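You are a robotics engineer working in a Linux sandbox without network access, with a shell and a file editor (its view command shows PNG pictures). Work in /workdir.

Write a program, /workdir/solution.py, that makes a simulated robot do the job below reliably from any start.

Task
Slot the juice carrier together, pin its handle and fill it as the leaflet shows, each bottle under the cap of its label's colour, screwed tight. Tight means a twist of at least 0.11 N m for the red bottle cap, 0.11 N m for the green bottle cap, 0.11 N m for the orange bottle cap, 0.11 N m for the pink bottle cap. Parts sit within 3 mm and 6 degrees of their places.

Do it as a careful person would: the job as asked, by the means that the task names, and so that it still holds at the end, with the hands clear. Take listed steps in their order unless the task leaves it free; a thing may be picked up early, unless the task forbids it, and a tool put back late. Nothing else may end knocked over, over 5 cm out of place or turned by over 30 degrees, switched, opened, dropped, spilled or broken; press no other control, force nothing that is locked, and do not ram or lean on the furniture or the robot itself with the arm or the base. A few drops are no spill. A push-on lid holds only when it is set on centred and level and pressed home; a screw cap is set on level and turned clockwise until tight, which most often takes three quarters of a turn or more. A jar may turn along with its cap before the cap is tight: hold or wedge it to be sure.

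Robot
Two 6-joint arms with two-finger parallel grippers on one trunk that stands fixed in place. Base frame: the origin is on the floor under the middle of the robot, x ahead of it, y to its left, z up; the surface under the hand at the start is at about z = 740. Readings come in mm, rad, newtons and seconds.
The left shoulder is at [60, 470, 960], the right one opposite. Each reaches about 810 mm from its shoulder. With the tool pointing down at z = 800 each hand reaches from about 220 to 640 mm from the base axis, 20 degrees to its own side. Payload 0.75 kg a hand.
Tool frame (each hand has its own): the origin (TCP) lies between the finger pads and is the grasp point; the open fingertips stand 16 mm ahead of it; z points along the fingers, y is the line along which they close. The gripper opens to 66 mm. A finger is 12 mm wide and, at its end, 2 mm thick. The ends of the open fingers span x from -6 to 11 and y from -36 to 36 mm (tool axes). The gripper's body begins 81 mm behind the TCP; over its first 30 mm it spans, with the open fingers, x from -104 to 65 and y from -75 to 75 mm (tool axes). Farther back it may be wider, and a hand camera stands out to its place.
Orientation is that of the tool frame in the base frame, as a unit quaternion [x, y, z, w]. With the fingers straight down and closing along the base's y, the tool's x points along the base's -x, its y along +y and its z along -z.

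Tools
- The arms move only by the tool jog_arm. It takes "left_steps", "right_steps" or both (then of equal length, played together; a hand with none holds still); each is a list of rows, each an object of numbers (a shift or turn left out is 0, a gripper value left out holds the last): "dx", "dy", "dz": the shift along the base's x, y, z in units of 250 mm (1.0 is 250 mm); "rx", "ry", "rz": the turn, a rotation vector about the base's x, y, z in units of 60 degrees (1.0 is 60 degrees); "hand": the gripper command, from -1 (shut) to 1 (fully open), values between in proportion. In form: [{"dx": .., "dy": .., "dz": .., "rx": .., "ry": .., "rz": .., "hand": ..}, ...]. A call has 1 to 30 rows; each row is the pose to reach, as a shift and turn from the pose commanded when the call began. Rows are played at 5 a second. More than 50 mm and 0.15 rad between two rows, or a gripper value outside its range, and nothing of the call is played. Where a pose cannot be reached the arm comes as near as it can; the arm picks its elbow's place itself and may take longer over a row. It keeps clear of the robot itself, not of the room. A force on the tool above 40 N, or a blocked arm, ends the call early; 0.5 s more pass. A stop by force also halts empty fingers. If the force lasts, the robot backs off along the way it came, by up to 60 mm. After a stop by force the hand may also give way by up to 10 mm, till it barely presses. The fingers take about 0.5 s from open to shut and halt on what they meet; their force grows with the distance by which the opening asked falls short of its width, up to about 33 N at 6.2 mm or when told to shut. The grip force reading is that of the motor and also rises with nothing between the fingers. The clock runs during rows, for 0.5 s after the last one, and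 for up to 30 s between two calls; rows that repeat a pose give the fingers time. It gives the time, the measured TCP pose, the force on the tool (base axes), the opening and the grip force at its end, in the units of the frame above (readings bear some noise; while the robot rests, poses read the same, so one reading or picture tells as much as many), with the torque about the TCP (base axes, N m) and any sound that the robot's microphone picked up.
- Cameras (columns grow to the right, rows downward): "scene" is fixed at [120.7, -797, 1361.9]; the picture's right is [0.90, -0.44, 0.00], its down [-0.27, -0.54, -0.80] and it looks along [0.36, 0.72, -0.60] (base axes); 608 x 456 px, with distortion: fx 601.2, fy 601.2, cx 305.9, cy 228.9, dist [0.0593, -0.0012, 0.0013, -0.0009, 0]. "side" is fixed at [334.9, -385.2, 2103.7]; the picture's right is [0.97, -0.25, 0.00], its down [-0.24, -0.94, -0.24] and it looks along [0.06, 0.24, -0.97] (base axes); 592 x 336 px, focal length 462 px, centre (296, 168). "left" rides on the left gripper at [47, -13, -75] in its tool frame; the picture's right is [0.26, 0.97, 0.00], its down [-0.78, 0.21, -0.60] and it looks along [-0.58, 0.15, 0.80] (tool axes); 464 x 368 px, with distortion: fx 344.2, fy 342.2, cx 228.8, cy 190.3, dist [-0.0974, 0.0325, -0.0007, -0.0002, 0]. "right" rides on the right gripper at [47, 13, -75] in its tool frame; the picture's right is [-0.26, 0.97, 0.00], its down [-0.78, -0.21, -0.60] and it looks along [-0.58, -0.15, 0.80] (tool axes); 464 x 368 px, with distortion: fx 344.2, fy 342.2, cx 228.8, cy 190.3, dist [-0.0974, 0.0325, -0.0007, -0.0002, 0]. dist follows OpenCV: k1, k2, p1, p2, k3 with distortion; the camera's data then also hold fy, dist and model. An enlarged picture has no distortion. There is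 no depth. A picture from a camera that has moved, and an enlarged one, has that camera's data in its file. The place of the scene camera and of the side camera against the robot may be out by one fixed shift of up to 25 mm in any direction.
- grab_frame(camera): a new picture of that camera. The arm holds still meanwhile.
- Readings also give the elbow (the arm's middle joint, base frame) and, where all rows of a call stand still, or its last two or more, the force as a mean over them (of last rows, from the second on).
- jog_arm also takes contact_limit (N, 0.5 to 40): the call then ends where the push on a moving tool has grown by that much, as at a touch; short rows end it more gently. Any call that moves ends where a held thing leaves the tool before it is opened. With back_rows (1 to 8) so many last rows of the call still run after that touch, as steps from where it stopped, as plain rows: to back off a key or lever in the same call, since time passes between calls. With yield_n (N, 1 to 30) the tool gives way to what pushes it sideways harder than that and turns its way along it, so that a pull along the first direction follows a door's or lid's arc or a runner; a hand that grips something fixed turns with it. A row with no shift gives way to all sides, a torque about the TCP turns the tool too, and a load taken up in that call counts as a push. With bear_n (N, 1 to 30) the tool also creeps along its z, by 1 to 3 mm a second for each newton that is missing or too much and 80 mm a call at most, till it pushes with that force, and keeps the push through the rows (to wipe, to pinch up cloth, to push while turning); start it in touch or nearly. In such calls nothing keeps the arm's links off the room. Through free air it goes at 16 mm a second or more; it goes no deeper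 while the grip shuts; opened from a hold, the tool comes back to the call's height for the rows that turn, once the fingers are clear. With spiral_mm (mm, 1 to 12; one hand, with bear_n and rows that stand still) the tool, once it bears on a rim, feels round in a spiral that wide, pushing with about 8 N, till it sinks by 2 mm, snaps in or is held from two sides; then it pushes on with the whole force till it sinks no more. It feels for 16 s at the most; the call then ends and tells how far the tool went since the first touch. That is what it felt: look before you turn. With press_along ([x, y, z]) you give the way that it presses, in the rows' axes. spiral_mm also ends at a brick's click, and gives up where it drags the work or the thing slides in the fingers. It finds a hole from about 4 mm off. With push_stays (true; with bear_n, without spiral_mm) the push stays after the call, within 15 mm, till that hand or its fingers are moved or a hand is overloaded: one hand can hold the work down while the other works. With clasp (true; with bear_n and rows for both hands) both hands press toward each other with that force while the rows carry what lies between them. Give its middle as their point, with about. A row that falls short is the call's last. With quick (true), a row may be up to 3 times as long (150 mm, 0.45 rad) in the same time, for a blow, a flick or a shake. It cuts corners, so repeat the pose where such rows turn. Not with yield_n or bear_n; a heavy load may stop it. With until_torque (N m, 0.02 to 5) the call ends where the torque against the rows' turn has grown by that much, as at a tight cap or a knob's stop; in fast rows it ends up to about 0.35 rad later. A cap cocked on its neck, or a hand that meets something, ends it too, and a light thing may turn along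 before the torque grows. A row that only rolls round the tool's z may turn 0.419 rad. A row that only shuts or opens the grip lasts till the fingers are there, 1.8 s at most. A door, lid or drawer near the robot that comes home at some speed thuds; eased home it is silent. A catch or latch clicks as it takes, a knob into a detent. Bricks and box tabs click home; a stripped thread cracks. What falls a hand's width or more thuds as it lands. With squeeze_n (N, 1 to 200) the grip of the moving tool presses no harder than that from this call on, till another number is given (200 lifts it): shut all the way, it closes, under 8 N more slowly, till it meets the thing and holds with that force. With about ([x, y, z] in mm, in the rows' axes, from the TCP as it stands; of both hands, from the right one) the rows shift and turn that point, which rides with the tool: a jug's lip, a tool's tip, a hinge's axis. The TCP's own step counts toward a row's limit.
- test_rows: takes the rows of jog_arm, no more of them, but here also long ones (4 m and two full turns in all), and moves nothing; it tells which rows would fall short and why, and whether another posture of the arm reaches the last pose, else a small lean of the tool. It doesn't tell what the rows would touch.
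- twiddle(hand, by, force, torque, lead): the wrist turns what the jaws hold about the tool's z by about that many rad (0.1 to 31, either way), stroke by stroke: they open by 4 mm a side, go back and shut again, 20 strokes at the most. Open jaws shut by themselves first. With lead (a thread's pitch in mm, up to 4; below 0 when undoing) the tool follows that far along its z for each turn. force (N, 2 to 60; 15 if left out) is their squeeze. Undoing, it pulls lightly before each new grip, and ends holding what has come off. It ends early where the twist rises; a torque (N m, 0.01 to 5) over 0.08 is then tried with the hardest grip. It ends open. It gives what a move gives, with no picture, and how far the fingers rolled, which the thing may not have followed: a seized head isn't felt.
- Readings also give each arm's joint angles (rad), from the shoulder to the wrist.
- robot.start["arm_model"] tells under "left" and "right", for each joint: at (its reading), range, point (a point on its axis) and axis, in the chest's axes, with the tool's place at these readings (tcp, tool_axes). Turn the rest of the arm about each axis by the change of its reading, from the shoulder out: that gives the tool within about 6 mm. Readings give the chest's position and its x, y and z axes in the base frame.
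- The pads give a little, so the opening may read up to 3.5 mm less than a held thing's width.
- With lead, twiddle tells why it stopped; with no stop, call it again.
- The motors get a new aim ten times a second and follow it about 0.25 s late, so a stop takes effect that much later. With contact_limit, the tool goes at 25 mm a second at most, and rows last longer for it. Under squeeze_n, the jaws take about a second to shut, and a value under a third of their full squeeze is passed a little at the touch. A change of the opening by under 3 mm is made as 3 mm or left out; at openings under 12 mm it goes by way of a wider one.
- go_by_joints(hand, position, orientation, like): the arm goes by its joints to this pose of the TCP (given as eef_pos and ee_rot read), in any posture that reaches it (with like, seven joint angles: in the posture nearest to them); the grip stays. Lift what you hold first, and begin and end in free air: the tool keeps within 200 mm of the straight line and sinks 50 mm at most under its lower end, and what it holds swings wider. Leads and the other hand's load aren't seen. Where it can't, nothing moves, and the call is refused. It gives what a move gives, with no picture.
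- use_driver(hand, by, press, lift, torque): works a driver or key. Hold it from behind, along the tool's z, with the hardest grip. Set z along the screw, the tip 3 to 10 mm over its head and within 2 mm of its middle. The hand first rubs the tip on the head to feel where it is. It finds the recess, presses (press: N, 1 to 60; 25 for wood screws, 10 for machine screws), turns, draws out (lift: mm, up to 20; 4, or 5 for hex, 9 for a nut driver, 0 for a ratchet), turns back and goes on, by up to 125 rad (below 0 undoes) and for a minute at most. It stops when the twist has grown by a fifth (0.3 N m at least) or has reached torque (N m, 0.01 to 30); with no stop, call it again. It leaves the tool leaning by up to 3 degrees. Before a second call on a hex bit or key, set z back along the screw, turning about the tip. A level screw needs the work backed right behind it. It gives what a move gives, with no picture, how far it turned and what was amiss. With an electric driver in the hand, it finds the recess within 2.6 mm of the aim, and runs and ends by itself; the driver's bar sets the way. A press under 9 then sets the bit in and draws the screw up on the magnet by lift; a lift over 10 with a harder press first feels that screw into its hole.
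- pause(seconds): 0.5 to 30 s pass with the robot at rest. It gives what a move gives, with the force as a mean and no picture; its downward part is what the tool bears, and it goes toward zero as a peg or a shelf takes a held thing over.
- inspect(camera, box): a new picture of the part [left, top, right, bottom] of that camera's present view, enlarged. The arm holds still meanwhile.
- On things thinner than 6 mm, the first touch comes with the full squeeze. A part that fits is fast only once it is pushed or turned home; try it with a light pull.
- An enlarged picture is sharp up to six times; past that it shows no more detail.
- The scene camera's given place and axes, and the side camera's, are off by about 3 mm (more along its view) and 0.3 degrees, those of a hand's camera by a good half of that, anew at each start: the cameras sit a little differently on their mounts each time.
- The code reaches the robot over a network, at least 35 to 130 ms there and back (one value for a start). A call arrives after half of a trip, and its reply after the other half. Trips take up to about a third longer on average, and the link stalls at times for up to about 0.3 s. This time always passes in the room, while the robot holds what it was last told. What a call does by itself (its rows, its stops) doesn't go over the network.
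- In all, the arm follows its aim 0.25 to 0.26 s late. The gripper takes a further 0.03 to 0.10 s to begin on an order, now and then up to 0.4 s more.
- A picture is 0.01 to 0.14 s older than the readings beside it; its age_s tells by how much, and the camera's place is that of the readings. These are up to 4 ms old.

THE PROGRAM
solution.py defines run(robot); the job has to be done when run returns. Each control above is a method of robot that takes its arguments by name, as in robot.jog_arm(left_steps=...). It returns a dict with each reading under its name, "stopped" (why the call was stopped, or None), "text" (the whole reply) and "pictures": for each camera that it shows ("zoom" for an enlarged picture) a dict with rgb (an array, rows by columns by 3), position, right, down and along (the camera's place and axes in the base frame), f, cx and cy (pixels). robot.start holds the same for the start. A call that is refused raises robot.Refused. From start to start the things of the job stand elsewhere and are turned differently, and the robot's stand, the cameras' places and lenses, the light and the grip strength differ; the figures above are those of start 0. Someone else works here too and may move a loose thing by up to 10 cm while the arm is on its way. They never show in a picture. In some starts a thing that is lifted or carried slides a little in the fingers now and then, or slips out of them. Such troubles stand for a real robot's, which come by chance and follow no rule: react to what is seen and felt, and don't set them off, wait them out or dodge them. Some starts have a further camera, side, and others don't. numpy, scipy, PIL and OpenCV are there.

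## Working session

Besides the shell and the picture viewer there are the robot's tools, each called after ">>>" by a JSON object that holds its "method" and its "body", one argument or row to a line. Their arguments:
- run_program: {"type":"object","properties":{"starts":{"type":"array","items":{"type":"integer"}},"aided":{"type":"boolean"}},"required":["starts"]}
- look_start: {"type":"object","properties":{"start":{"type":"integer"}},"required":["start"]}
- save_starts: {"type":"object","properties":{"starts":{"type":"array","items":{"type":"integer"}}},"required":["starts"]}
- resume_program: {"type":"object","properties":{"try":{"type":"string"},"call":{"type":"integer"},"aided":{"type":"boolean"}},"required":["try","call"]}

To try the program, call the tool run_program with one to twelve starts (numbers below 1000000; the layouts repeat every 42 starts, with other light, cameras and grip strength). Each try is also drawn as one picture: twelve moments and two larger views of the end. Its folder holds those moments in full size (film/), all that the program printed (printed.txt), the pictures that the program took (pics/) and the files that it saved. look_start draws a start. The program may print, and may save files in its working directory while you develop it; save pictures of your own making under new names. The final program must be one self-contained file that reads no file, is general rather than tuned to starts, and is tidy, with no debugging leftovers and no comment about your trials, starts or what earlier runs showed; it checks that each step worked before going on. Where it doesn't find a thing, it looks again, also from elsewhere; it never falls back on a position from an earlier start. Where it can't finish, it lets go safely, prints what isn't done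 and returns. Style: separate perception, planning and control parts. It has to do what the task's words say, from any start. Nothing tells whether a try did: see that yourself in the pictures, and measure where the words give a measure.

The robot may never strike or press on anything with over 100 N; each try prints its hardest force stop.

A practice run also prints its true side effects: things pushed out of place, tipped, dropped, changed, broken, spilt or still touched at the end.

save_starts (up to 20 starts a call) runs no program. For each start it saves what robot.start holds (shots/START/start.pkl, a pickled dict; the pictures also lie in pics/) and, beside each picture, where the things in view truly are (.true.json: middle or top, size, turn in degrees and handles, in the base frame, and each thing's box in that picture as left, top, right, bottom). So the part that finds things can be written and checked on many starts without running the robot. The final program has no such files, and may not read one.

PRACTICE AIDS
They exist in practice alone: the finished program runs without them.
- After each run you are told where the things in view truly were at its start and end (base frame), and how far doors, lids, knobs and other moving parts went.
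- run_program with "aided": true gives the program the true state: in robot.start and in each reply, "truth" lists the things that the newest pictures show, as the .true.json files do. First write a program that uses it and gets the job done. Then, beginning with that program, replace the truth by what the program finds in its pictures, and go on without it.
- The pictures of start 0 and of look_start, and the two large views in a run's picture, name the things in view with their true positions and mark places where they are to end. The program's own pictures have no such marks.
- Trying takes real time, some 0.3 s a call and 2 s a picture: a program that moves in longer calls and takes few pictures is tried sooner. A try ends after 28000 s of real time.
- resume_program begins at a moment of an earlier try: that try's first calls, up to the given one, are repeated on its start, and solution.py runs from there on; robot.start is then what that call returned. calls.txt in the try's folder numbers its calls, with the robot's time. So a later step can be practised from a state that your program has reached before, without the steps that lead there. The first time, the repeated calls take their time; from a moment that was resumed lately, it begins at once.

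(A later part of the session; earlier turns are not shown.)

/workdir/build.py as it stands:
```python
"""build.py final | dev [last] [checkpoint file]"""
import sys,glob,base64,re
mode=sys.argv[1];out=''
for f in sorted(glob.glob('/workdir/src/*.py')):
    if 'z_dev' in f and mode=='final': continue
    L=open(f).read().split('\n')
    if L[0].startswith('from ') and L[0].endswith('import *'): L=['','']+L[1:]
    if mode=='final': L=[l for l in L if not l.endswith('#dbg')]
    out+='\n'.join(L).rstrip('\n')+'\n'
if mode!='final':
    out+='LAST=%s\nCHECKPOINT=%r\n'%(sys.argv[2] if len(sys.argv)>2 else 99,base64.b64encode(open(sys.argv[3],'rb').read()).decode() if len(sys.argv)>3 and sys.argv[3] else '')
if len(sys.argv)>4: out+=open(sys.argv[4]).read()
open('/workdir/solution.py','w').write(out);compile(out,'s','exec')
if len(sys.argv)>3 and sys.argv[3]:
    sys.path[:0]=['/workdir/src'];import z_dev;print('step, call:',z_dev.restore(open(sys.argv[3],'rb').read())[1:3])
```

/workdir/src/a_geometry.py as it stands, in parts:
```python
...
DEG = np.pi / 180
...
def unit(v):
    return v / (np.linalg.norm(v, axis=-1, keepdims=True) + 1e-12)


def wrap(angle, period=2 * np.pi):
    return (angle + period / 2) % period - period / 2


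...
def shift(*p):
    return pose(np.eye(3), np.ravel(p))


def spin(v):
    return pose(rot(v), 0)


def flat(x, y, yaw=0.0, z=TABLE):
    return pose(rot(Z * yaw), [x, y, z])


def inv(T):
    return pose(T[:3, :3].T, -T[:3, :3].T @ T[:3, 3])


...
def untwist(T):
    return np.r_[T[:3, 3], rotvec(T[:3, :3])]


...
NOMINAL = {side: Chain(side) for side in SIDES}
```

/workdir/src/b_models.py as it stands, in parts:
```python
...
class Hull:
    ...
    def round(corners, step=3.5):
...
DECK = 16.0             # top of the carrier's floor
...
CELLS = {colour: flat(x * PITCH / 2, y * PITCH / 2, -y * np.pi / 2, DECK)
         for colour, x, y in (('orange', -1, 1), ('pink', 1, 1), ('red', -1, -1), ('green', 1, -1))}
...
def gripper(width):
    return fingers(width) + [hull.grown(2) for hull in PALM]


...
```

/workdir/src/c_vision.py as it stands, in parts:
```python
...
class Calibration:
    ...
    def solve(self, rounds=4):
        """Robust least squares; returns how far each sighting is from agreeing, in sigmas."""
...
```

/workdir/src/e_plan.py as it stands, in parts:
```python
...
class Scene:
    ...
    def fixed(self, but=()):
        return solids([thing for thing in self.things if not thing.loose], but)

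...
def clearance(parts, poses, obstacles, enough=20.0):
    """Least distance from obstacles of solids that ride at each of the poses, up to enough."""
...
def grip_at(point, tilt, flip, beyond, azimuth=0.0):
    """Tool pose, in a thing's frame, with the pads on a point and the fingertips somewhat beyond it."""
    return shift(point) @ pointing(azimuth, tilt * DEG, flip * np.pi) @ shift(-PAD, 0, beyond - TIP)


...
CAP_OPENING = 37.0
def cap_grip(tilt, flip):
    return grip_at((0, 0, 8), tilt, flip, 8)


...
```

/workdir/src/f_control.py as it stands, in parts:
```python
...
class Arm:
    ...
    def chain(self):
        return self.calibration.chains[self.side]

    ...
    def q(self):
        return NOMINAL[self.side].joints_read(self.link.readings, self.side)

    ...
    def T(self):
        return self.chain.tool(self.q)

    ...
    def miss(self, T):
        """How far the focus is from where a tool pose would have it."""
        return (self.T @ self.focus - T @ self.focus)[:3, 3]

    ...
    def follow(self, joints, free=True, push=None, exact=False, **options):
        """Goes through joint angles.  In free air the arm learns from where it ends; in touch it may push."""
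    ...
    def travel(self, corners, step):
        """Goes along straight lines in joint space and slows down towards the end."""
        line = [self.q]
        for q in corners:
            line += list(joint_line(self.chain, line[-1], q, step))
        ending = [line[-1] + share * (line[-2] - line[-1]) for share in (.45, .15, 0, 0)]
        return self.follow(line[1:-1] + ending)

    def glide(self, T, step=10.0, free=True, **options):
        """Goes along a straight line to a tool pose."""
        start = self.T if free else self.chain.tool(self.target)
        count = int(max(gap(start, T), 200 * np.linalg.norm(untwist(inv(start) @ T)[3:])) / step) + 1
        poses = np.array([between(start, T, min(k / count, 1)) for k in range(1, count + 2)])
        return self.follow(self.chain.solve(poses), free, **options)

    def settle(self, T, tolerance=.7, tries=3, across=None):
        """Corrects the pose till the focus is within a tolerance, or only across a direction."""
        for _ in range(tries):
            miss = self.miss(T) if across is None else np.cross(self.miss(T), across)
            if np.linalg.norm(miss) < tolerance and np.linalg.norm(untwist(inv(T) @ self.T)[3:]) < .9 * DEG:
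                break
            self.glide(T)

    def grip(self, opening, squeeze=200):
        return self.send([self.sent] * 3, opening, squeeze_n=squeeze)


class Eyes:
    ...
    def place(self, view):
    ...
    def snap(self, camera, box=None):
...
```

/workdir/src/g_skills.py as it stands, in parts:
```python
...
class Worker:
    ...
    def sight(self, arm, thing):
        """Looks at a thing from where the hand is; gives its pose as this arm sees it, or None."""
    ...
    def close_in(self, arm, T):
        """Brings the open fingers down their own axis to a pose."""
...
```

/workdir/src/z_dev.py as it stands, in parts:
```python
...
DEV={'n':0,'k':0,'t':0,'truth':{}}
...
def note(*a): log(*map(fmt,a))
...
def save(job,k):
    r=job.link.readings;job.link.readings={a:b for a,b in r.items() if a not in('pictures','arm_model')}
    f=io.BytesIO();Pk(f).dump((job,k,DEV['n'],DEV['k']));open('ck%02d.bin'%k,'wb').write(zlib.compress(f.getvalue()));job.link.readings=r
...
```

```bash
cd /workdir; cat > exp/cap4.py <<'EOF'
def tr(name):
    t=[v for k,v in DEV['truth'].items() if name in k];return t[0] if t else None
def experiment(job):
    sc=job.scene;bottle,cap=sc.first('bottle','orange'),sc.first('cap','orange')
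    plan=job.plan;arm=job.arms[plan.side];C=sc.carrier.T;place=CELLS['orange'];cell=C@place
    h=job.axis[2]-cell[2,3];grip=cap_grip(0,int(plan.grip[1,1]<0))
    def truth(tag):
        job.eyes.snap(arm.side);c,b,f=tr('orange bottle cap'),tr('orange juice'),tr('floor')
        note(tag,'cap',c['centre'],c['yaw'],'bottle',b['centre'],b['yaw'],b['tilt'],'rel',wrap(c['yaw']-b['yaw'],360),f['centre'][:2],f['yaw'])
    tool=lambda yaw,up=0,out=2: cell@shift(-out,0,0)@flat(0,0,yaw*DEG,h+up)@grip
    ys=np.arange(-40,41,4);room=clearance(gripper(36),np.array([tool(y) for y in ys]),sc.fixed([bottle,cap]));note(ys,room)
    ok=ys[room>1.5];hi,lo=ok.max(),ok.min();note(hi,lo)
    mid=(hi+lo)/2;hi,lo=min(hi,mid+12),max(lo,mid-12)
    first=shift(*(job.axis-cell[:3,3])*[1,1,0])@tool(mid,0,0)
    arm.glide(first,4);arm.settle(first);arm.grip(0);arm.glide(tool(mid),2);arm.settle(tool(mid));arm.grip(36)
    def stroke(a,b,P,n,up=1.5):
        arm.glide(tool(a,up),20);arm.settle(tool(a,up),.8,2);arm.grip(0);out=[]
        arm.follow([arm.target]*2,False,-P*Z)
        for y in np.linspace(a,b,n+1)[1:]:
            arm.follow(arm.chain.solve(np.array([tool(y,up)])),False,-P*Z,exact=True)
            r=job.link.readings;sent=NOMINAL[arm.side].solve(arm.sent)
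            out.append('%.3f/%.1f'%(np.array(r[arm.side+'_moment'])@arm.T[:3,2],1000*(sent[5]-arm.q[5])))
        z=arm.miss(tool(y,up))[2];f=np.array(r[arm.side+'_ft_force'])
        arm.follow([arm.target]*2,False);arm.grip(36)
        truth(' '.join(out)+' z %.1f %s'%(z,f))
    for P in (0,8,12,16,20,26):
        note('==',P)
        for _ in range(2): stroke(lo,hi,8,4)
        for _ in range(5): stroke(hi,lo,P,6)
EOF
python build.py dev 99 runs/021_start21/ck50.bin exp/cap4.py
```

```text
step, call: (50, 936)
```

>>> {"method": "resume_program", "body": {
  "try": "021_start21",
  "call": 936,
  "aided": true
}}

```text
start 21: the program ran to its end; ended at 1797 s after 535 calls; force stops 0; side effects: none; picture: runs/023_start21/film.png
truly, at the start (base frame, mm): carrier floor middle [393.0, -103.0, 762.0], turned -93.0 degrees; cross board middle [295.0, 147.0, 775.0], turned -93.0 degrees; cross board middle [329.0, 145.0, 775.0], turned -93.0 degrees; cross board middle [363.0, 144.0, 775.0], turned -93.0 degrees; side board middle [397.0, 142.0, 770.0], turned -93.0 degrees; side board middle [431.0, 141.0, 770.0], turned -93.0 degrees; handle board middle [465.0, 139.0, 814.0], turned -93.0 degrees; locking pin middle [381.0, -278.0, 748.0], turned 166.0 degrees; locking pin middle [488.0, -267.0, 748.0], turned 117.0 degrees; pomegranate juice bottle middle [322.0, -299.0, 788.0], turned 113.0 degrees; apple juice bottle middle [510.0, -127.0, 788.0], turned 99.0 degrees; orange juice bottle middle [593.0, -74.0, 788.0], turned -58.0 degrees; raspberry juice bottle middle [594.0, -157.0, 788.0], turned -146.0 degrees; red bottle cap middle [262.0, -3.0, 747.0], turned -23.0 degrees; green bottle cap middle [251.0, -221.0, 747.0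], turned 54.0 degrees; orange bottle cap middle [487.0, -406.0, 747.0], turned -176.0 degrees
truly, at the end (base frame, mm): carrier floor middle [361.0, -132.0, 762.0], turned -124.0 degrees; cross board middle [390.0, -89.0, 778.0], turned 146.0 degrees; cross board middle [361.0, -132.0, 778.0], turned 146.0 degrees; cross board middle [332.0, -175.0, 778.0], turned 146.0 degrees; side board middle [318.0, -104.0, 782.0], turned -124.0 degrees; side board middle [404.0, -161.0, 782.0], turned -124.0 degrees; handle board middle [361.0, -132.0, 826.0], turned -124.0 degrees; locking pin middle [307.0, -197.0, 771.0], turned -123.0 degrees; locking pin middle [400.0, -57.0, 771.0], turned -121.0 degrees; pomegranate juice bottle middle [355.0, -97.0, 805.0], turned 170.0 degrees; apple juice bottle middle [325.0, -139.0, 805.0], turned 21.0 degrees; orange juice bottle middle [392.0, -125.0, 805.0], turned -15.0 degrees; raspberry juice bottle middle [368.0, -166.0, 805.0], turned -22.0 degrees; red bottle cap middle [262.0, -3.0, 747.0], turned -23.0 degrees; green bottle cap middle [251.0, -221.0, 747.0], turned 54.0 degrees; orange bottle cap middle [392.0, -125.0, 849.0], turned -124.0 degrees
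```

```bash
cd /workdir; cat runs/023_start21/log.txt | cut -c1-220
```

```text
[-40 -36 -32 -28 -24 -20 -16 -12  -8  -4   0   4   8  12  16  20  24  28  32  36  40] [-2.8 -2.9 -2.8 -2.9 -2.8 -3.  -2.9 -2.8 -2.5 -1.2  0.6  2.3  1.2 -0.1 -1.3 -2.4 -2.8 -2.9 -4.1 -5.9 -7.5]
4 4
== 0
-0.001/5.9 0.009/5.8 0.009/5.9 0.039/5.8 z -1.8 [5.7 5.7 2.4] cap [398.0, -125.0, 849.0] -123.00 bottle [398.0, -125.0, 805.0] -11.00 0 rel -112.00 [362.0, -132.0] -124.00
-0.002/4.9 -0.012/4.9 -0.002/4.9 0.049/4.7 z -0.0 [0.9 1.1 3.5] cap [398.0, -126.0, 849.0] -122.00 bottle [398.0, -126.0, 805.0] -10.00 0 rel -112.00 [362.0, -132.0] -124.00
0.008/5.5 -0.022/5.3 -0.022/5.3 -0.032/5.3 -0.012/5.3 -0.032/5.3 z 0.7 [-7.  -5.5 -0.2] cap [397.0, -124.0, 849.0] -123.00 bottle [397.0, -124.0, 805.0] -11.00 0 rel -112.00 [362.0, -132.0] -124.00
-0.050/9.6 0.020/9.6 -0.020/9.6 0.010/9.6 -0.020/9.6 -0.070/9.6 z -1.0 [7.8 7.6 0. ] cap [396.0, -124.0, 849.0] -124.00 bottle [396.0, -124.0, 805.0] -12.00 0 rel -112.00 [362.0, -132.0] -124.00
-0.051/2.8 -0.030/2.8 -0.010/2.7 -0.050/2.7 -0.020/2.7 -0.040/2.7 z -0.4 [-5.8 -6.7  1.2] cap [396.0, -124.0, 849.0] -124.00 bottle [396.0, -124.0, 805.0] -12.00 0 rel -112.00 [362.0, -132.0] -124.00
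-0.020/3.6 -0.031/5.2 -0.000/5.2 -0.040/5.4 -0.050/5.4 -0.060/5.4 z 0.4 [ 9.2  9.1 -4.3] cap [395.0, -124.0, 849.0] -124.00 bottle [395.0, -124.0, 805.0] -12.00 0 rel -112.00 [362.0, -132.0] -124.00
-0.001/2.3 -0.031/2.3 -0.071/2.3 -0.060/2.3 -0.001/2.3 -0.050/2.3 z -0.2 [-6.9 -6.6  0.1] cap [394.0, -124.0, 849.0] -123.00 bottle [394.0, -124.0, 805.0] -11.00 0 rel -112.00 [362.0, -132.0] -124.00
== 8
0.049/1.2 0.049/1.2 0.039/1.3 0.039/1.2 z -1.2 [6.  5.7 6.8] cap [395.0, -123.0, 849.0] -124.00 bottle [395.0, -123.0, 805.0] -12.00 0 rel -112.00 [362.0, -132.0] -124.00
-0.029/7.5 -0.010/7.5 -0.020/7.0 -0.020/7.0 z -0.1 [ 2.7  3.8 17.8] cap [396.0, -122.0, 849.0] -122.00 bottle [396.0, -122.0, 805.0] -10.00 0 rel -112.00 [362.0, -132.0] -124.00
-0.090/2.2 -0.059/2.4 -0.089/2.3 -0.059/2.3 -0.109/2.3 -0.069/2.4 z -0.2 [5.3 5.3 5.4] cap [394.0, -124.0, 849.0] -122.00 bottle [394.0, -124.0, 805.0] -10.00 0 rel -112.00 [362.0, -132.0] -124.00
0.010/-2.8 0.000/-2.8 -0.010/-2.7 -0.030/-2.7 0.010/-2.7 -0.020/-2.7 z -0.1 [5.2 5.9 5.5] cap [394.0, -124.0, 849.0] -122.00 bottle [394.0, -124.0, 805.0] -10.00 0 rel -112.00 [362.0, -132.0] -124.00
-0.080/7.2 -0.089/7.3 -0.050/7.3 -0.059/7.0 -0.049/7.0 -0.049/7.0 z -1.5 [-4.3 -4.8 13.6] cap [394.0, -123.0, 849.0] -122.00 bottle [394.0, -123.0, 805.0] -10.00 0 rel -112.00 [362.0, -132.0] -124.00
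0.061/-0.8 0.060/-0.8 0.010/-0.8 0.020/-0.8 0.070/-0.8 0.020/-0.8 z -1.0 [5.  4.1 5.4] cap [394.0, -124.0, 849.0] -121.00 bottle [394.0, -124.0, 805.0] -10.00 0 rel -111.00 [362.0, -132.0] -124.00
0.011/-2.7 -0.081/0.3 -0.061/2.2 -0.070/3.9 -0.060/4.2 -0.091/4.2 z -0.4 [ 0.1  0.3 15. ] cap [395.0, -122.0, 849.0] -122.00 bottle [395.0, -122.0, 805.0] -10.00 0 rel -112.00 [362.0, -132.0] -124.00
== 12
0.060/2.4 -0.040/2.3 -0.080/2.3 -0.100/2.3 z -0.5 [8.  6.6 7. ] cap [395.0, -122.0, 849.0] -122.00 bottle [395.0, -122.0, 805.0] -10.00 0 rel -112.00 [362.0, -132.0] -124.00
-0.040/4.1 0.000/2.1 0.010/0.4 0.041/0.1 z 0.1 [-4.1 -5.4 13.4] cap [395.0, -122.0, 849.0] -122.00 bottle [395.0, -122.0, 805.0] -10.00 0 rel -112.00 [362.0, -132.0] -124.00
-0.050/0.0 -0.119/0.0 -0.020/0.0 -0.050/0.0 -0.090/0.0 -0.060/0.0 z -1.6 [ 7.   6.4 10.8] cap [395.0, -123.0, 849.0] -122.00 bottle [395.0, -123.0, 805.0] -10.00 0 rel -112.00 [362.0, -132.0] -124.00
0.010/5.5 -0.050/5.7 0.000/5.7 -0.030/5.7 -0.010/5.7 0.049/6.7 z -2.1 [-3.8 -2.1 16.3] cap [394.0, -123.0, 849.0] -121.00 bottle [394.0, -123.0, 805.0] -9.00 0 rel -112.00 [362.0, -132.0] -124.00
-0.049/3.4 -0.019/3.4 -0.039/3.4 -0.029/3.4 -0.030/3.4 -0.079/3.4 z -0.8 [ 6.7  5.9 11.8] cap [395.0, -122.0, 849.0] -121.00 bottle [395.0, -122.0, 805.0] -9.00 0 rel -112.00 [362.0, -132.0] -124.00
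-0.031/5.5 -0.060/5.8 -0.050/6.7 -0.080/6.7 -0.000/6.8 -0.050/6.8 z -2.2 [ 0.8  1.  19.5] cap [394.0, -123.0, 849.0] -121.00 bottle [394.0, -123.0, 805.0] -9.00 0 rel -112.00 [362.0, -132.0] -124.00
0.001/-1.5 0.031/-1.8 0.031/-1.8 0.031/-1.8 0.051/-1.8 0.041/-1.8 z -2.2 [8.6 7.5 9.6] cap [394.0, -123.0, 849.0] -120.00 bottle [394.0, -123.0, 805.0] -8.00 0 rel -112.00 [362.0, -132.0] -124.00
== 16
-0.080/5.7 -0.070/5.5 -0.130/5.5 -0.049/5.5 z -1.5 [-4.7 -4.  14.4] cap [398.0, -119.0, 849.0] -119.00 bottle [398.0, -119.0, 805.0] -8.00 0 rel -111.00 [362.0, -132.0] -124.00
-0.070/2.1 0.000/2.1 0.020/2.1 -0.020/2.1 z 0.2 [6.6 6.6 6.1] cap [396.0, -123.0, 849.0] -118.00 bottle [396.0, -123.0, 805.0] -6.00 1 rel -112.00 [362.0, -132.0] -124.00
-0.009/-3.4 0.001/-3.4 -0.009/-3.4 0.021/-3.4 0.012/-3.4 0.021/-3.4 z -8.5 [ 6.9  4.8 10. ] cap [392.0, -125.0, 849.0] -120.00 bottle [392.0, -125.0, 805.0] -9.00 0 rel -111.00 [362.0, -132.0] -124.00
-0.069/6.5 -0.079/6.6 -0.109/6.6 -0.139/6.8 -0.119/6.8 -0.129/6.8 z -2.5 [-6.4 -8.3 26.1] cap [394.0, -122.0, 849.0] -119.00 bottle [394.0, -122.0, 805.0] -8.00 0 rel -111.00 [362.0, -132.0] -124.00
-0.030/1.6 -0.000/1.7 -0.020/1.9 -0.020/1.9 -0.040/1.9 -0.070/1.9 z -1.6 [ 1.4  0.7 14.4] cap [393.0, -124.0, 849.0] -119.00 bottle [393.0, -124.0, 805.0] -8.00 0 rel -111.00 [362.0, -132.0] -124.00
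0.022/-5.7 -0.017/-5.9 -0.037/-5.8 -0.018/-5.8 -0.038/-5.6 -0.058/-5.6 z -8.3 [ 9.6  8.2 10. ] cap [392.0, -125.0, 849.0] -119.00 bottle [392.0, -125.0, 805.0] -8.00 0 rel -111.00 [362.0, -132.0] -124.00
-0.110/8.2 -0.119/7.9 -0.090/8.0 -0.100/8.0 -0.099/8.0 -0.080/6.3 z -8.4 [ 4.1  3.4 20.4] cap [392.0, -125.0, 849.0] -120.00 bottle [392.0, -125.0, 805.0] -8.00 0 rel -112.00 [362.0, -132.0] -124.00
== 20
0.049/2.2 0.009/2.3 -0.021/2.3 0.029/2.3 z -0.7 [5.4 6.3 7.1] cap [393.0, -125.0, 849.0] -121.00 bottle [393.0, -125.0, 805.0] -9.00 0 rel -112.00 [362.0, -132.0] -124.00
-0.020/2.6 -0.050/2.6 -0.040/2.8 0.000/2.8 z -1.9 [8.8 8.8 3.9] cap [393.0, -125.0, 849.0] -121.00 bottle [393.0, -125.0, 805.0] -9.00 0 rel -112.00 [362.0, -132.0] -124.00
0.001/-0.6 0.000/-0.6 -0.049/-0.6 0.002/-0.5 -0.018/-0.4 -0.018/-0.4 z -10.4 [ 3.1 -0.5 22.8] cap [393.0, -124.0, 849.0] -121.00 bottle [393.0, -124.0, 805.0] -9.00 0 rel -112.00 [362.0, -132.0] -124.00
0.014/-2.8 -0.035/-2.8 -0.026/-2.8 -0.016/-2.8 -0.026/-2.8 -0.026/-2.8 z -10.5 [-0.5 -3.2 21.8] cap [393.0, -124.0, 849.0] -122.00 bottle [393.0, -124.0, 805.0] -11.00 0 rel -111.00 [362.0, -132.0] -124.00
-0.079/4.1 -0.039/2.4 -0.030/2.4 0.011/2.4 -0.039/2.4 -0.009/2.4 z -11.3 [-2.2 -4.5 21.7] cap [392.0, -125.0, 849.0] -123.00 bottle [392.0, -125.0, 805.0] -11.00 0 rel -112.00 [362.0, -132.0] -124.00
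-0.051/7.5 -0.041/7.8 -0.051/8.7 -0.041/8.8 0.000/7.9 -0.020/7.4 z -2.8 [ 6.6  5.5 21.8] cap [394.0, -123.0, 849.0] -123.00 bottle [394.0, -123.0, 805.0] -11.00 0 rel -112.00 [362.0, -132.0] -124.00
0.099/-5.1 0.079/-5.1 0.139/-5.1 0.109/-5.1 0.059/-5.1 0.089/-5.0 z -9.6 [ 9.6  6.1 14.3] cap [393.0, -125.0, 849.0] -121.00 bottle [393.0, -125.0, 805.0] -8.00 0 rel -113.00 [362.0, -132.0] -124.00
== 26
-0.040/5.7 0.038/3.8 0.029/3.7 -0.002/3.7 z -1.6 [-6.8 -6.6 12.9] cap [394.0, -124.0, 849.0] -120.00 bottle [394.0, -124.0, 805.0] -8.00 0 rel -112.00 [362.0, -132.0] -124.00
-0.020/1.8 -0.010/3.5 -0.060/3.9 0.020/3.9 z -1.9 [9.4 9.1 4.7] cap [393.0, -124.0, 849.0] -120.00 bottle [393.0, -124.0, 805.0] -8.00 0 rel -112.00 [362.0, -132.0] -124.00
-0.028/4.1 -0.078/4.1 -0.059/4.1 -0.050/4.1 -0.059/4.1 -0.061/4.1 z -10.2 [-3.4 -5.5 31.2] cap [392.0, -125.0, 849.0] -121.00 bottle [392.0, -125.0, 805.0] -9.00 0 rel -112.00 [362.0, -132.0] -124.00
-0.088/5.1 -0.077/5.3 -0.098/5.1 -0.107/5.1 -0.088/5.1 -0.127/5.0 z -9.3 [ 5.9  4.2 24.1] cap [395.0, -121.0, 849.0] -124.00 bottle [395.0, -121.0, 805.0] -12.00 0 rel -112.00 [362.0, -132.0] -124.00
0.009/-3.5 0.010/-3.4 0.000/-3.7 0.010/-3.4 -0.030/-3.4 0.010/-3.4 z -9.6 [ 6.6  4.1 22.3] cap [393.0, -124.0, 849.0] -127.00 bottle [393.0, -124.0, 805.0] -14.00 0 rel -113.00 [362.0, -132.0] -124.00
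-0.086/3.8 -0.086/3.7 -0.058/3.7 -0.036/3.8 -0.047/3.9 -0.061/3.6 z -10.1 [-0.6 -2.1 18.7] cap [395.0, -122.0, 849.0] -125.00 bottle [395.0, -122.0, 805.0] -15.00 0 rel -110.00 [362.0, -132.0] -124.00
-0.109/1.9 -0.069/-0.0 -0.048/0.0 -0.059/-0.0 -0.029/-0.0 -0.065/-0.1 z -9.7 [ 2.4 -0.6 32.9] cap [392.0, -125.0, 849.0] -124.00 bottle [392.0, -125.0, 805.0] -15.00 0 rel -109.00 [361.0, -132.0] -124.00
```

```bash
cd /workdir; cat > exp/cap5.py <<'EOF'
def tr(name):
    t=[v for k,v in DEV['truth'].items() if name in k];return t[0] if t else None
def experiment(job):
    sc=job.scene;bottle,cap=sc.first('bottle','orange'),sc.first('cap','orange')
    plan=job.plan;arm=job.arms[plan.side];axis=job.axis.copy();mid=plan.start-plan.sweep/2
    def truth(tag):
        job.eyes.snap(arm.side);c,b=tr('orange bottle cap'),tr('orange juice')
        note(tag,'cap',c['centre'],c['yaw'],'bottle',b['centre'],b['yaw'],b['tilt'],'rel',wrap(c['yaw']-b['yaw'],360))
    T=flat(*axis[:2],mid,axis[2])@plan.grip
    arm.glide(T);arm.settle(T);arm.grip(0)
    arm.glide(shift(0,0,75)@T,4,free=False)
    spot=np.array([450.,-330,axis[2]-DECK]);U=shift(spot-axis)@T
    arm.glide(shift(0,0,91)@U,12);arm.glide(shift(0,0,10)@U,8);arm.settle(shift(0,0,10)@U);arm.glide(shift(0,0,-1)@U,2,free=False);arm.grip(40)
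    truth('down')
    grip=cap_grip(0,0);tool=lambda yaw,up=0: flat(*spot[:2],yaw*DEG,spot[2]+up)@grip
    ys=np.arange(-180,180,5);q=arm.chain.solve(np.array([tool(y) for y in ys]));y0=ys[np.nanargmin(np.abs(q[:,5]))];note('y0',y0,mid/DEG)
    arm.glide(shift(0,0,40)@U,6);arm.travel([arm.chain.solve(tool(y0,40))],30)
    cap.T=flat(*spot[:2],0,spot[2]);seen=job.sight(arm,cap);note(seen[:3,3],spot);spot[:]=seen[:3,3]
    job.close_in(arm,tool(y0,1))
    def turn(a,b,P,step,measure):
        n=int(round(abs(b-a)/step));out=[]
        arm.grip(0);arm.follow([arm.target]*2,False,-P*Z)
        yy=np.linspace(a,b,n+1)[1:]
        if not measure: arm.follow(arm.chain.solve(np.array([tool(y,1) for y in yy])),False,-P*Z,exact=True)
        else:
            for y in yy:
                arm.follow(arm.chain.solve(np.array([tool(y+step/2,1),tool(y,1)])),False,-P*Z,exact=True)
                r=job.link.readings;sent=NOMINAL[arm.side].solve(arm.sent)
                out.append((np.array(r[arm.side+'_moment'])@arm.T[:3,2],1000*(sent[5]-arm.q[5]),r[arm.side+'_ft_force'][2]))
            out=np.array(out);note('  M',(out[:,0]*1000).round().astype(int));note('  lag',out[:,1]);note('  Fz',out[:,2].mean(),'M loose %.3f tight %.3f'%(out[1:11,0].mean(),out[-11:,0].mean()),'lag',out[1:11,1].mean(),out[-11:,1].mean())
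        z=arm.miss(tool(b,1));truth('   held z %s'%z)
        arm.follow([arm.target]*2,False);arm.grip(40);truth('   free')
    def swing(a,b):
        arm.glide(tool(a,1));arm.follow(arm.chain.solve(np.array([tool(y,1) for y in np.linspace(a,b,int(abs(b-a)/8)+2)])));arm.settle(tool(b,1))
    for P in (3,6,9,12):
        note('==',P)
        turn(y0,y0+100,8,8,False);swing(y0+100,y0+110);turn(y0+110,y0-106,P,8,True);swing(y0-106,y0)
    job.spot=spot;job.y0=y0;save(job,51)
EOF
python build.py dev 99 runs/021_start21/ck50.bin exp/cap5.py
```

```text
step, call: (50, 936)
```

>>> {"method": "resume_program", "body": {
  "try": "021_start21",
  "call": 936,
  "aided": true
}}

```text
start 21: the program ran to its end; ended at 1550 s after 219 calls; force stops 0; side effects: none; picture: runs/024_start21/film.png
truly, at the start (base frame, mm): carrier floor middle [393.0, -103.0, 762.0], turned -93.0 degrees; cross board middle [295.0, 147.0, 775.0], turned -93.0 degrees; cross board middle [329.0, 145.0, 775.0], turned -93.0 degrees; cross board middle [363.0, 144.0, 775.0], turned -93.0 degrees; side board middle [397.0, 142.0, 770.0], turned -93.0 degrees; side board middle [431.0, 141.0, 770.0], turned -93.0 degrees; handle board middle [465.0, 139.0, 814.0], turned -93.0 degrees; locking pin middle [381.0, -278.0, 748.0], turned 166.0 degrees; locking pin middle [488.0, -267.0, 748.0], turned 117.0 degrees; pomegranate juice bottle middle [322.0, -299.0, 788.0], turned 113.0 degrees; apple juice bottle middle [510.0, -127.0, 788.0], turned 99.0 degrees; orange juice bottle middle [593.0, -74.0, 788.0], turned -58.0 degrees; raspberry juice bottle middle [594.0, -157.0, 788.0], turned -146.0 degrees; red bottle cap middle [262.0, -3.0, 747.0], turned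 -23.0 degrees; green bottle cap middle [251.0, -221.0, 747.0], turned 54.0 degrees; orange bottle cap middle [487.0, -406.0, 747.0], turned -176.0 degrees
truly, at the end (base frame, mm): carrier floor middle [362.0, -132.0, 762.0], turned -124.0 degrees; cross board middle [391.0, -88.0, 778.0], turned 147.0 degrees; cross board middle [362.0, -132.0, 778.0], turned 147.0 degrees; cross board middle [333.0, -175.0, 778.0], turned 147.0 degrees; side board middle [319.0, -103.0, 782.0], turned -123.0 degrees; side board middle [406.0, -160.0, 782.0], turned -124.0 degrees; handle board middle [362.0, -132.0, 826.0], turned -124.0 degrees; locking pin middle [309.0, -197.0, 771.0], turned -123.0 degrees; locking pin middle [401.0, -57.0, 771.0], turned -121.0 degrees; pomegranate juice bottle middle [356.0, -96.0, 805.0], turned 170.0 degrees; apple juice bottle middle [326.0, -139.0, 805.0], turned 21.0 degrees; orange juice bottle middle [445.0, -329.0, 788.0], turned -94.0 degrees; raspberry juice bottle middle [369.0, -166.0, 805.0], turned -22.0 degrees; red bottle cap middle [262.0, -3.0, 747.0], turned -23.0 degrees; green bottle cap middle [251.0, -221.0, 747.0], turned 54.0 degrees; orange bottle cap middle [445.0, -329.0, 832.0], turned 145.0 degrees
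```

```bash
cd /workdir; cat $(ls -d runs/* | tail -1)/log.txt | cut -c1-240
```

```text
down cap [450.0, -330.0, 832.0] -122.00 bottle [450.0, -330.0, 788.0] -10.00 0 rel -112.00
y0 20 -212.50
#78 c953 sight orange cap right+scene+side m0.91/140 [-1.4 0.0 -1.2 | -0.1 -1.2 0.0] sd [0.2 0.2 0.6] colour 1
[ 448.6 -330.   826. ] [ 450.  -330.   827.1]
close_in miss [ 0.2  0.1 -0.3]
== 3
   held z [-0.  -0.8  0.4] cap [449.0, -330.0, 832.0] -23.00 bottle [449.0, -330.0, 788.0] -8.00 0 rel -15.00
   free cap [449.0, -330.0, 833.0] -22.00 bottle [449.0, -330.0, 788.0] -8.00 0 rel -14.00
  M [  10  -49   10   -9   30   20    9   21   21   11  -51   21   10  -49  -69 -140   48  -10   59   11   19   30   10   30   21  -11  -51]
  lag [ 5.3  7.2  6.9 10.6  4.9  7.8  9.   9.3  5.7 11.7 12.4  8.7  4.9 12.8 17.5 16.9  8.8  8.8  4.5  6.9  7.1  6.2  9.6  8.5  7.7  9.6 10.3]
  Fz 5.50 M loose 0.001 tight 0.014 lag 8.55 8.00
   held z [-0.1 -1.1  0.6] cap [449.0, -331.0, 832.0] 122.00 bottle [449.0, -332.0, 788.0] -124.00 0 rel -114.00
   free cap [449.0, -332.0, 832.0] 122.00 bottle [449.0, -332.0, 788.0] -124.00 0 rel -114.00
== 6
   held z [-1.9  0.6 -0.5] cap [447.0, -330.0, 832.0] -138.00 bottle [447.0, -330.0, 788.0] -24.00 0 rel -114.00
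   free cap [448.0, -330.0, 832.0] -137.00 bottle [448.0, -330.0, 788.0] -23.00 0 rel -114.00
  M [ -99 -123  -58  -57  -92  -61  -51  -20  -21  -31    0 -120  -61  -70  -71  -29  -60 -109  -28 -102 -132  -60  -79 -101 -101  -61 -142]
  lag [11.9 10.9 10.3  8.8  8.2  7.8 11.1 14.3 15.3 16.3 12.5 22.3 18.2 15.3 15.3 17.9 15.2 18.3 12.3 13.5 11.6 11.1 16.3 12.9 12.6 18.1 14.9]
  Fz 8.60 M loose -0.051 tight -0.089 lag 11.56 14.26
   held z [-1.3 -1.4  0.1] cap [448.0, -332.0, 832.0] 8.00 bottle [448.0, -332.0, 788.0] 126.00 0 rel -118.00
   free cap [448.0, -332.0, 832.0] 8.00 bottle [448.0, -332.0, 788.0] 126.00 0 rel -118.00
== 9
   held z [-1.9 -3.  -1.5] cap [448.0, -334.0, 832.0] 107.00 bottle [448.0, -334.0, 788.0] -135.00 0 rel -118.00
   free cap [447.0, -333.0, 832.0] 108.00 bottle [447.0, -333.0, 788.0] -134.00 0 rel -118.00
  M [ -60 -150 -160 -100 -100 -100  -70  -70 -160 -170 -110 -120 -120 -180 -210 -210 -180 -180 -110 -120 -179 -130  -91 -131 -191 -140 -111]
  lag [15.4 20.6 20.4 19.2 21.3 14.8 21.2 13.9 16.6 14.6 20.4 21.3 16.1 20.2 18.5 21.1 10.4 21.1 12.3 11.8 19.9 14.2 14.2 17.8 15.7 16.9 15.9]
  Fz 11.91 M loose -0.119 tight -0.142 lag 18.30 15.47
   held z [-2.4  1.8 -1.5] cap [447.0, -327.0, 832.0] -109.00 bottle [447.0, -327.0, 788.0] 12.00 0 rel -121.00
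   free cap [447.0, -331.0, 832.0] -109.00 bottle [447.0, -331.0, 788.0] 11.00 0 rel -120.00
== 12
   held z [-2.  -0.8 -1.8] cap [449.0, -333.0, 832.0] -10.00 bottle [449.0, -333.0, 788.0] 111.00 0 rel -121.00
   free cap [448.0, -333.0, 832.0] -9.00 bottle [448.0, -333.0, 788.0] 112.00 0 rel -121.00
  M [ -19  -69 -129  -70 -140 -110  -70 -150 -208 -100 -100 -149 -160 -160 -170 -141 -180 -140  -90 -180 -150 -180  -22 -179 -151  -60   26]
  lag [ 9.6 18.7 21.9 19.8 20.  21.7 22.7 16.9 20.1 21.  19.  21.3 19.3 22.1 19.8 22.1 20.3 19.  14.2 16.3 19.6 22.6 14.1 25.6 21.2 16.  12.4]
  Fz 12.95 M loose -0.115 tight -0.119 lag 20.19 18.30
   held z [-5.3  1.  -4.6] cap [444.0, -327.0, 832.0] 145.00 bottle [444.0, -327.0, 788.0] -94.00 0 rel -121.00
   free cap [445.0, -329.0, 832.0] 145.00 bottle [445.0, -329.0, 788.0] -94.00 0 rel -121.00
```

```bash
cd /workdir; cat > exp/cap6.py <<'EOF'
def tr(name):
    t=[v for k,v in DEV['truth'].items() if name in k];return t[0] if t else None
def experiment(job):
    sc=job.scene;bottle,cap=sc.first('bottle','orange'),sc.first('cap','orange')
    plan=job.plan;arm=job.arms[plan.side];C=sc.carrier.T.copy();place=CELLS['orange'];cell=C@place
    h=job.axis[2]-cell[2,3];flip=int(plan.grip[1,1]<0);grip=cap_grip(16,flip)
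    outy=C[:3,1]*np.sign(place[1,3]);outx=C[:3,0]*np.sign(place[0,3]);f0=[]
    def truth(tag):
        job.eyes.snap(arm.side);c,b,f=tr('orange bottle cap'),tr('orange juice'),tr('floor')
        note(tag,'cap',c['centre'],c['yaw'],'bottle',b['centre'],b['yaw'],b['tilt'],'rel',wrap(c['yaw']-b['yaw'],360),f['centre'],f['yaw'],'w',arm.width)
        return np.array(b['centre']),np.array(f['centre'])
    def tool(d,a,yaw):
        p=cell[:3,3]+25*Z
        return shift(p)@spin(np.cross(Z,d)*a*DEG)@shift(-p)@cell@flat(0,0,yaw*DEG,h)@grip
    def mt():
        sent=NOMINAL[arm.side].solve(arm.sent)
        return '%d/%.0f'%(1000*np.array(job.link.readings[arm.side+'_moment'])@arm.T[:3,2],1000*(sent[5]-arm.q[5]))
    b0,f0=truth('start');c0=cell.copy()
    for name,d,a,F,P in(('x',outx,9,10,5),('x',outx,14,6,5),('x',outx,14,10,5),('x',outx,18,6,5),('x',outx,14,14,7),('d',unit(outx+outy),17,10,5),('y',outy,14,10,5)):
        note('==',name,a,F,P)
        arm.glide(tool(d,0,-14));arm.settle(tool(d,0,-14),.8,2);arm.grip(0);push=F*d-P*Z
        p=cell[:3,3]+25*Z
        def cocked(yaw,s=1):
            base=min(a*s,8.6 if name!='d' else 12);T=tool(d,base,yaw);c=(T@inv(grip))@[0,0,8,1]
            return shift(c[:3])@spin(np.cross(Z,d)*(a*s-base)*DEG)@shift(-c[:3])@T
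        arm.follow(arm.chain.solve(np.array([cocked(-14,s) for s in(.25,.5,.75,1)])),False,-P*Z)
        arm.follow([arm.target]*2,False,push)
        note('  miss',arm.miss(cocked(-14))@d,untwist(inv(cocked(-14))@arm.T));truth('  wedged')
        arm.follow(arm.chain.solve(np.array([cocked(y) for y in np.linspace(-14,14,8)])),False,push,exact=True);truth('  back '+mt())
        out=[]
        for y in np.arange(9,-32,-5):
            arm.follow(arm.chain.solve(np.array([cocked(y+2.5),cocked(y)])),False,push,exact=True);out.append(mt())
        b,f=truth('  '+' '.join(out)+' z %.1f'%arm.miss(cocked(y))[2])
        cell[:2,3]=c0[:2,3]+(f-f0)[:2]
        arm.follow(arm.chain.solve(np.array([cocked(y,s) for s in(1,.75,.5,.25,0,0)])),False);arm.grip(CAP_OPENING);truth('  end')
    # top press
    for P in (20,28):
        note('== top',P);b,f=truth('');g=grip_at((0,0,15),10,flip,0)
        top=lambda yaw,up=0: shift(*(b-cell[:3,3])[:2],0)@cell@flat(0,0,yaw*DEG,h+up)@g
        arm.glide(top(-14,12),4);arm.grip(22);arm.settle(top(-14,12));arm.glide(top(-14,-1),2,free=False)
        arm.follow([arm.target]*2,False,-Z*P);truth('  pressed')
        for ys in (np.linspace(-14,20,8),np.linspace(20,-25,10)):
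            st=arm.follow(arm.chain.solve(np.array([top(y,-1) for y in ys])),False,-Z*P,exact=True);truth('  turned %s %s %s'%(st,mt(),job.link.readings[arm.side+'_ft_force']))
        arm.glide(top(-14,12),4,free=False)
EOF
python build.py dev 99 runs/021_start21/ck50.bin exp/cap6.py
```

```text
step, call: (50, 936)
```

>>> {"method": "resume_program", "body": {
  "try": "021_start21",
  "call": 936,
  "aided": true
}}

```text
start 21: the program ran to its end; ended at 1481 s after 171 calls; force stops 4, the hardest at 54 N; side effects: none; picture: runs/025_start21/film.png
truly, at the start (base frame, mm): carrier floor middle [393.0, -103.0, 762.0], turned -93.0 degrees; cross board middle [295.0, 147.0, 775.0], turned -93.0 degrees; cross board middle [329.0, 145.0, 775.0], turned -93.0 degrees; cross board middle [363.0, 144.0, 775.0], turned -93.0 degrees; side board middle [397.0, 142.0, 770.0], turned -93.0 degrees; side board middle [431.0, 141.0, 770.0], turned -93.0 degrees; handle board middle [465.0, 139.0, 814.0], turned -93.0 degrees; locking pin middle [381.0, -278.0, 748.0], turned 166.0 degrees; locking pin middle [488.0, -267.0, 748.0], turned 117.0 degrees; pomegranate juice bottle middle [322.0, -299.0, 788.0], turned 113.0 degrees; apple juice bottle middle [510.0, -127.0, 788.0], turned 99.0 degrees; orange juice bottle middle [593.0, -74.0, 788.0], turned -58.0 degrees; raspberry juice bottle middle [594.0, -157.0, 788.0], turned -146.0 degrees; red bottle cap middle [262.0, -3.0, 747.0], turned -23.0 degrees; green bottle cap middle [251.0, -221.0, 747.0], turned 54.0 degrees; orange bottle cap middle [487.0, -406.0, 747.0], turned -176.0 degrees
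truly, at the end (base frame, mm): carrier floor middle [363.0, -131.0, 762.0], turned -124.0 degrees; cross board middle [392.0, -88.0, 778.0], turned 146.0 degrees; cross board middle [364.0, -131.0, 778.0], turned 146.0 degrees; cross board middle [335.0, -174.0, 778.0], turned 146.0 degrees; side board middle [320.0, -102.0, 782.0], turned -124.0 degrees; side board middle [407.0, -160.0, 782.0], turned -124.0 degrees; handle board middle [363.0, -131.0, 826.0], turned -124.0 degrees; locking pin middle [309.0, -196.0, 771.0], turned -121.0 degrees; locking pin middle [402.0, -56.0, 771.0], turned -123.0 degrees; pomegranate juice bottle middle [357.0, -96.0, 805.0], turned 170.0 degrees; apple juice bottle middle [327.0, -138.0, 805.0], turned 21.0 degrees; orange juice bottle middle [401.0, -129.0, 805.0], turned -122.0 degrees; raspberry juice bottle middle [370.0, -165.0, 805.0], turned -22.0 degrees; red bottle cap middle [262.0, -3.0, 747.0], turned -23.0 degrees; green bottle cap middle [251.0, -221.0, 747.0], turned 54.0 degrees; orange bottle cap middle [401.0, -129.0, 849.0], turned 128.0 degrees
```

```bash
cd /workdir; cat $(ls -d runs/* | tail -1)/log.txt | cut -c1-260
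```

```text
start cap [398.0, -124.0, 849.0] -122.00 bottle [398.0, -124.0, 805.0] -10.00 0 rel -112.00 [362.0, -132.0, 762.0] -124.00 w 37.40
== x 9 10 5
  miss 4.81 [-0.2 -4.6 -2.5 | 0.9 -0.1 0.3]
  wedged cap [407.0, -112.0, 850.0] -123.00 bottle [403.0, -118.0, 807.0] -11.00 10 rel -112.00 [362.0, -132.0, 762.0] -124.00 w 29.20
  back 121/-14 cap [410.0, -114.0, 850.0] -95.00 bottle [406.0, -119.0, 807.0] 2.00 9 rel -97.00 [363.0, -132.0, 762.0] -124.00 w 29.20
  5/5 -16/6 14/3 -7/5 -9/5 -25/7 -54/2 7/5 -54/12 z 1.8 cap [407.0, -112.0, 850.0] -139.00 bottle [402.0, -117.0, 807.0] -24.00 9 rel -115.00 [363.0, -131.0, 762.0] -124.00 w 29.20
  end cap [399.0, -125.0, 849.0] -139.00 bottle [399.0, -125.0, 805.0] -24.00 0 rel -115.00 [363.0, -131.0, 762.0] -124.00 w 37.00
== x 14 6 5
  miss 3.73 [-1.6 -3.1 -1.1 | 0.8 -0.1 -0.1]
  wedged cap [407.0, -112.0, 850.0] -140.00 bottle [402.0, -119.0, 807.0] -25.00 12 rel -115.00 [363.0, -131.0, 762.0] -124.00 w 29.40
  back 70/-10 cap [411.0, -113.0, 850.0] -113.00 bottle [406.0, -121.0, 807.0] 2.00 12 rel -115.00 [363.0, -131.0, 762.0] -124.00 w 29.40
  -22/8 -23/9 -18/9 -20/10 -73/9 -46/8 -93/14 -78/17 -62/16 z 0.7 cap [408.0, -112.0, 850.0] -157.00 bottle [403.0, -120.0, 807.0] -41.00 13 rel -116.00 [363.0, -131.0, 762.0] -124.00 w 29.40
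  end cap [402.0, -124.0, 849.0] -158.00 bottle [402.0, -124.0, 805.0] -42.00 0 rel -116.00 [363.0, -131.0, 762.0] -124.00 w 37.20
== x 14 10 5
  miss 5.69 [-1.6 -5.1 -1.7 | 1.0 -0.4 0.4]
  wedged cap [410.0, -112.0, 850.0] -158.00 bottle [404.0, -120.0, 807.0] -42.00 13 rel -116.00 [363.0, -131.0, 762.0] -124.00 w 29.20
  back 201/-21 cap [412.0, -113.0, 850.0] -130.00 bottle [406.0, -121.0, 807.0] -15.00 13 rel -115.00 [363.0, -131.0, 762.0] -124.00 w 29.20
  60/3 31/2 18/3 -14/5 -22/3 38/6 38/2 -57/10 -77/16 z 0.7 cap [410.0, -111.0, 850.0] -174.00 bottle [403.0, -118.0, 807.0] -58.00 12 rel -116.00 [363.0, -131.0, 762.0] -124.00 w 29.20
  end cap [400.0, -125.0, 849.0] -173.00 bottle [400.0, -125.0, 805.0] -58.00 0 rel -115.00 [363.0, -131.0, 762.0] -124.00 w 37.00
== x 18 6 5
  miss 4.71 [-2.5 -3.8 -1.2 | 1.0 -0.2 -0.7]
  wedged cap [408.0, -112.0, 850.0] -175.00 bottle [402.0, -120.0, 807.0] -58.00 13 rel -117.00 [363.0, -131.0, 762.0] -124.00 w 29.20
  back 72/-2 cap [412.0, -113.0, 850.0] -147.00 bottle [406.0, -121.0, 807.0] -42.00 14 rel -105.00 [363.0, -131.0, 762.0] -124.00 w 29.20
  -23/16 -99/16 -55/15 -72/13 -131/9 -134/14 -60/15 -113/17 -121/21 z 0.6 cap [408.0, -112.0, 850.0] 169.00 bottle [403.0, -120.0, 807.0] -79.00 13 rel -112.00 [363.0, -131.0, 762.0] -124.00 w 29.20
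  end cap [403.0, -123.0, 849.0] 168.00 bottle [403.0, -123.0, 805.0] -82.00 0 rel -110.00 [363.0, -131.0, 762.0] -124.00 w 37.20
== x 14 14 7
  miss 6.42 [-1.0 -6.4 0.4 | 1.2 -0.7 0.7]
  wedged cap [411.0, -112.0, 850.0] 164.00 bottle [406.0, -119.0, 807.0] -85.00 12 rel -111.00 [363.0, -131.0, 762.0] -124.00 w 29.40
  back 184/-16 cap [413.0, -111.0, 850.0] -170.00 bottle [407.0, -119.0, 807.0] -81.00 13 rel -89.00 [363.0, -131.0, 762.0] -124.00 w 29.20
  97/-6 80/-3 35/-2 0/5 40/3 5/2 -8/4 -40/8 -22/12 z -2.4 cap [412.0, -111.0, 850.0] 146.00 bottle [406.0, -119.0, 807.0] -102.00 13 rel -112.00 [363.0, -131.0, 762.0] -124.00 w 29.20
  end cap [400.0, -123.0, 849.0] 146.00 bottle [400.0, -123.0, 805.0] -103.00 0 rel -111.00 [363.0, -131.0, 762.0] -124.00 w 37.00
== d 17 10 5
  miss 5.41 [1.6 -3.7 -3.8 | 1.0 0.0 0.6]
  wedged cap [419.0, -120.0, 850.0] 145.00 bottle [407.0, -122.0, 807.0] -102.00 16 rel -113.00 [363.0, -131.0, 762.0] -124.00 w 29.40
  back 123/-8 cap [420.0, -119.0, 850.0] 174.00 bottle [408.0, -122.0, 807.0] -102.00 16 rel -84.00 [363.0, -131.0, 762.0] -124.00 w 29.40
  3/7 -12/6 23/5 9/6 -9/5 -19/3 -82/9 -72/12 -19/9 z 1.3 cap [420.0, -119.0, 850.0] 129.00 bottle [407.0, -121.0, 808.0] -113.00 17 rel -118.00 [363.0, -131.0, 762.0] -124.00 w 29.40
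  end cap [400.0, -124.0, 849.0] 130.00 bottle [400.0, -124.0, 805.0] -114.00 0 rel -116.00 [363.0, -131.0, 762.0] -124.00 w 37.20
== y 14 10 5
  miss -0.07 [-1.2 -1.8 -0.9 | 0.0 0.2 -0.7]
  wedged cap [410.0, -128.0, 850.0] 131.00 bottle [405.0, -126.0, 806.0] -112.00 7 rel -117.00 [363.0, -131.0, 762.0] -124.00 w 29.00
  back 203/-19 cap [410.0, -130.0, 850.0] 159.00 bottle [405.0, -127.0, 806.0] -104.00 7 rel -97.00 [363.0, -131.0, 762.0] -124.00 w 29.00
  -64/10 -39/9 -111/10 -116/16 -181/24 -162/19 -181/21 -196/16 -125/15 z 1.7 cap [412.0, -129.0, 850.0] 115.00 bottle [405.0, -126.0, 807.0] -131.00 10 rel -114.00 [363.0, -131.0, 762.0] -124.00 w 29.00
  end cap [400.0, -129.0, 849.0] 113.00 bottle [400.0, -129.0, 805.0] -134.00 0 rel -113.00 [363.0, -131.0, 762.0] -124.00 w 36.80
== top 20
 cap [400.0, -129.0, 849.0] 113.00 bottle [400.0, -129.0, 805.0] -134.00 0 rel -113.00 [363.0, -131.0, 762.0] -124.00 w 36.80
   !c1088 jog_arm stopped in row 2 (right hand): the force on the tool passed its limit at 40 N (the readings are from after the stop); the commanded pose is now the measured one ['stopped in row 2 (right hand): the force on the tool passed its limit at 40 N (
  pressed cap [401.0, -129.0, 849.0] 113.00 bottle [401.0, -129.0, 805.0] -134.00 0 rel -113.00 [363.0, -131.0, 762.0] -124.00 w 21.80
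  turned None 66/-1 [-11.3, -10.1, 31.1] cap [401.0, -129.0, 849.0] 146.00 bottle [401.0, -129.0, 805.0] -133.00 0 rel -81.00 [363.0, -131.0, 762.0] -124.00 w 21.80
  turned None -236/19 [9.5, 6.7, 26.3] cap [400.0, -130.0, 848.0] 102.00 bottle [400.0, -129.0, 805.0] -134.00 0 rel -124.00 [363.0, -131.0, 762.0] -124.00 w 21.80
== top 28
 cap [400.0, -129.0, 849.0] 102.00 bottle [400.0, -129.0, 805.0] -134.00 0 rel -124.00 [363.0, -131.0, 762.0] -124.00 w 21.80
   !c1101 jog_arm stopped in row 3 (right hand): the force on the tool passed its limit at 54 N (the readings are from after the stop); the commanded pose is now the measured one ['stopped in row 3 (right hand): the force on the tool passed its limit at 54 N (
  pressed cap [402.0, -129.0, 849.0] 102.00 bottle [401.0, -129.0, 805.0] -134.00 1 rel -124.00 [363.0, -131.0, 762.0] -124.00 w 21.60
   !c1103 jog_arm stopped in row 4 (right hand): the force on the tool passed its limit at 40 N (the readings are from after the stop); the commanded pose is now the measured one ['stopped in row 4 (right hand): the force on the tool passed its limit at 40 N (
  turned stopped in row 4 (right hand): the force on the tool passed its limit at 40 N (the readings are from after the stop); the commanded pose is now the measured one -79/0 [2.9, 1.7, 2.5] cap [403.0, -128.0, 849.0] 102.00 bottle [402.0, -128.0, 805.0] -136
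   !c1105 jog_arm stopped in row 7 (right hand): the force on the tool passed its limit at 40 N (the readings are from after the stop); the commanded pose is now the measured one ['stopped in row 7 (right hand): the force on the tool passed its limit at 40 N (
  turned stopped in row 7 (right hand): the force on the tool passed its limit at 40 N (the readings are from after the stop); the commanded pose is now the measured one -59/-0 [5.1, 3.8, 5.2] cap [402.0, -129.0, 849.0] 128.00 bottle [401.0, -129.0, 805.0] -12
```

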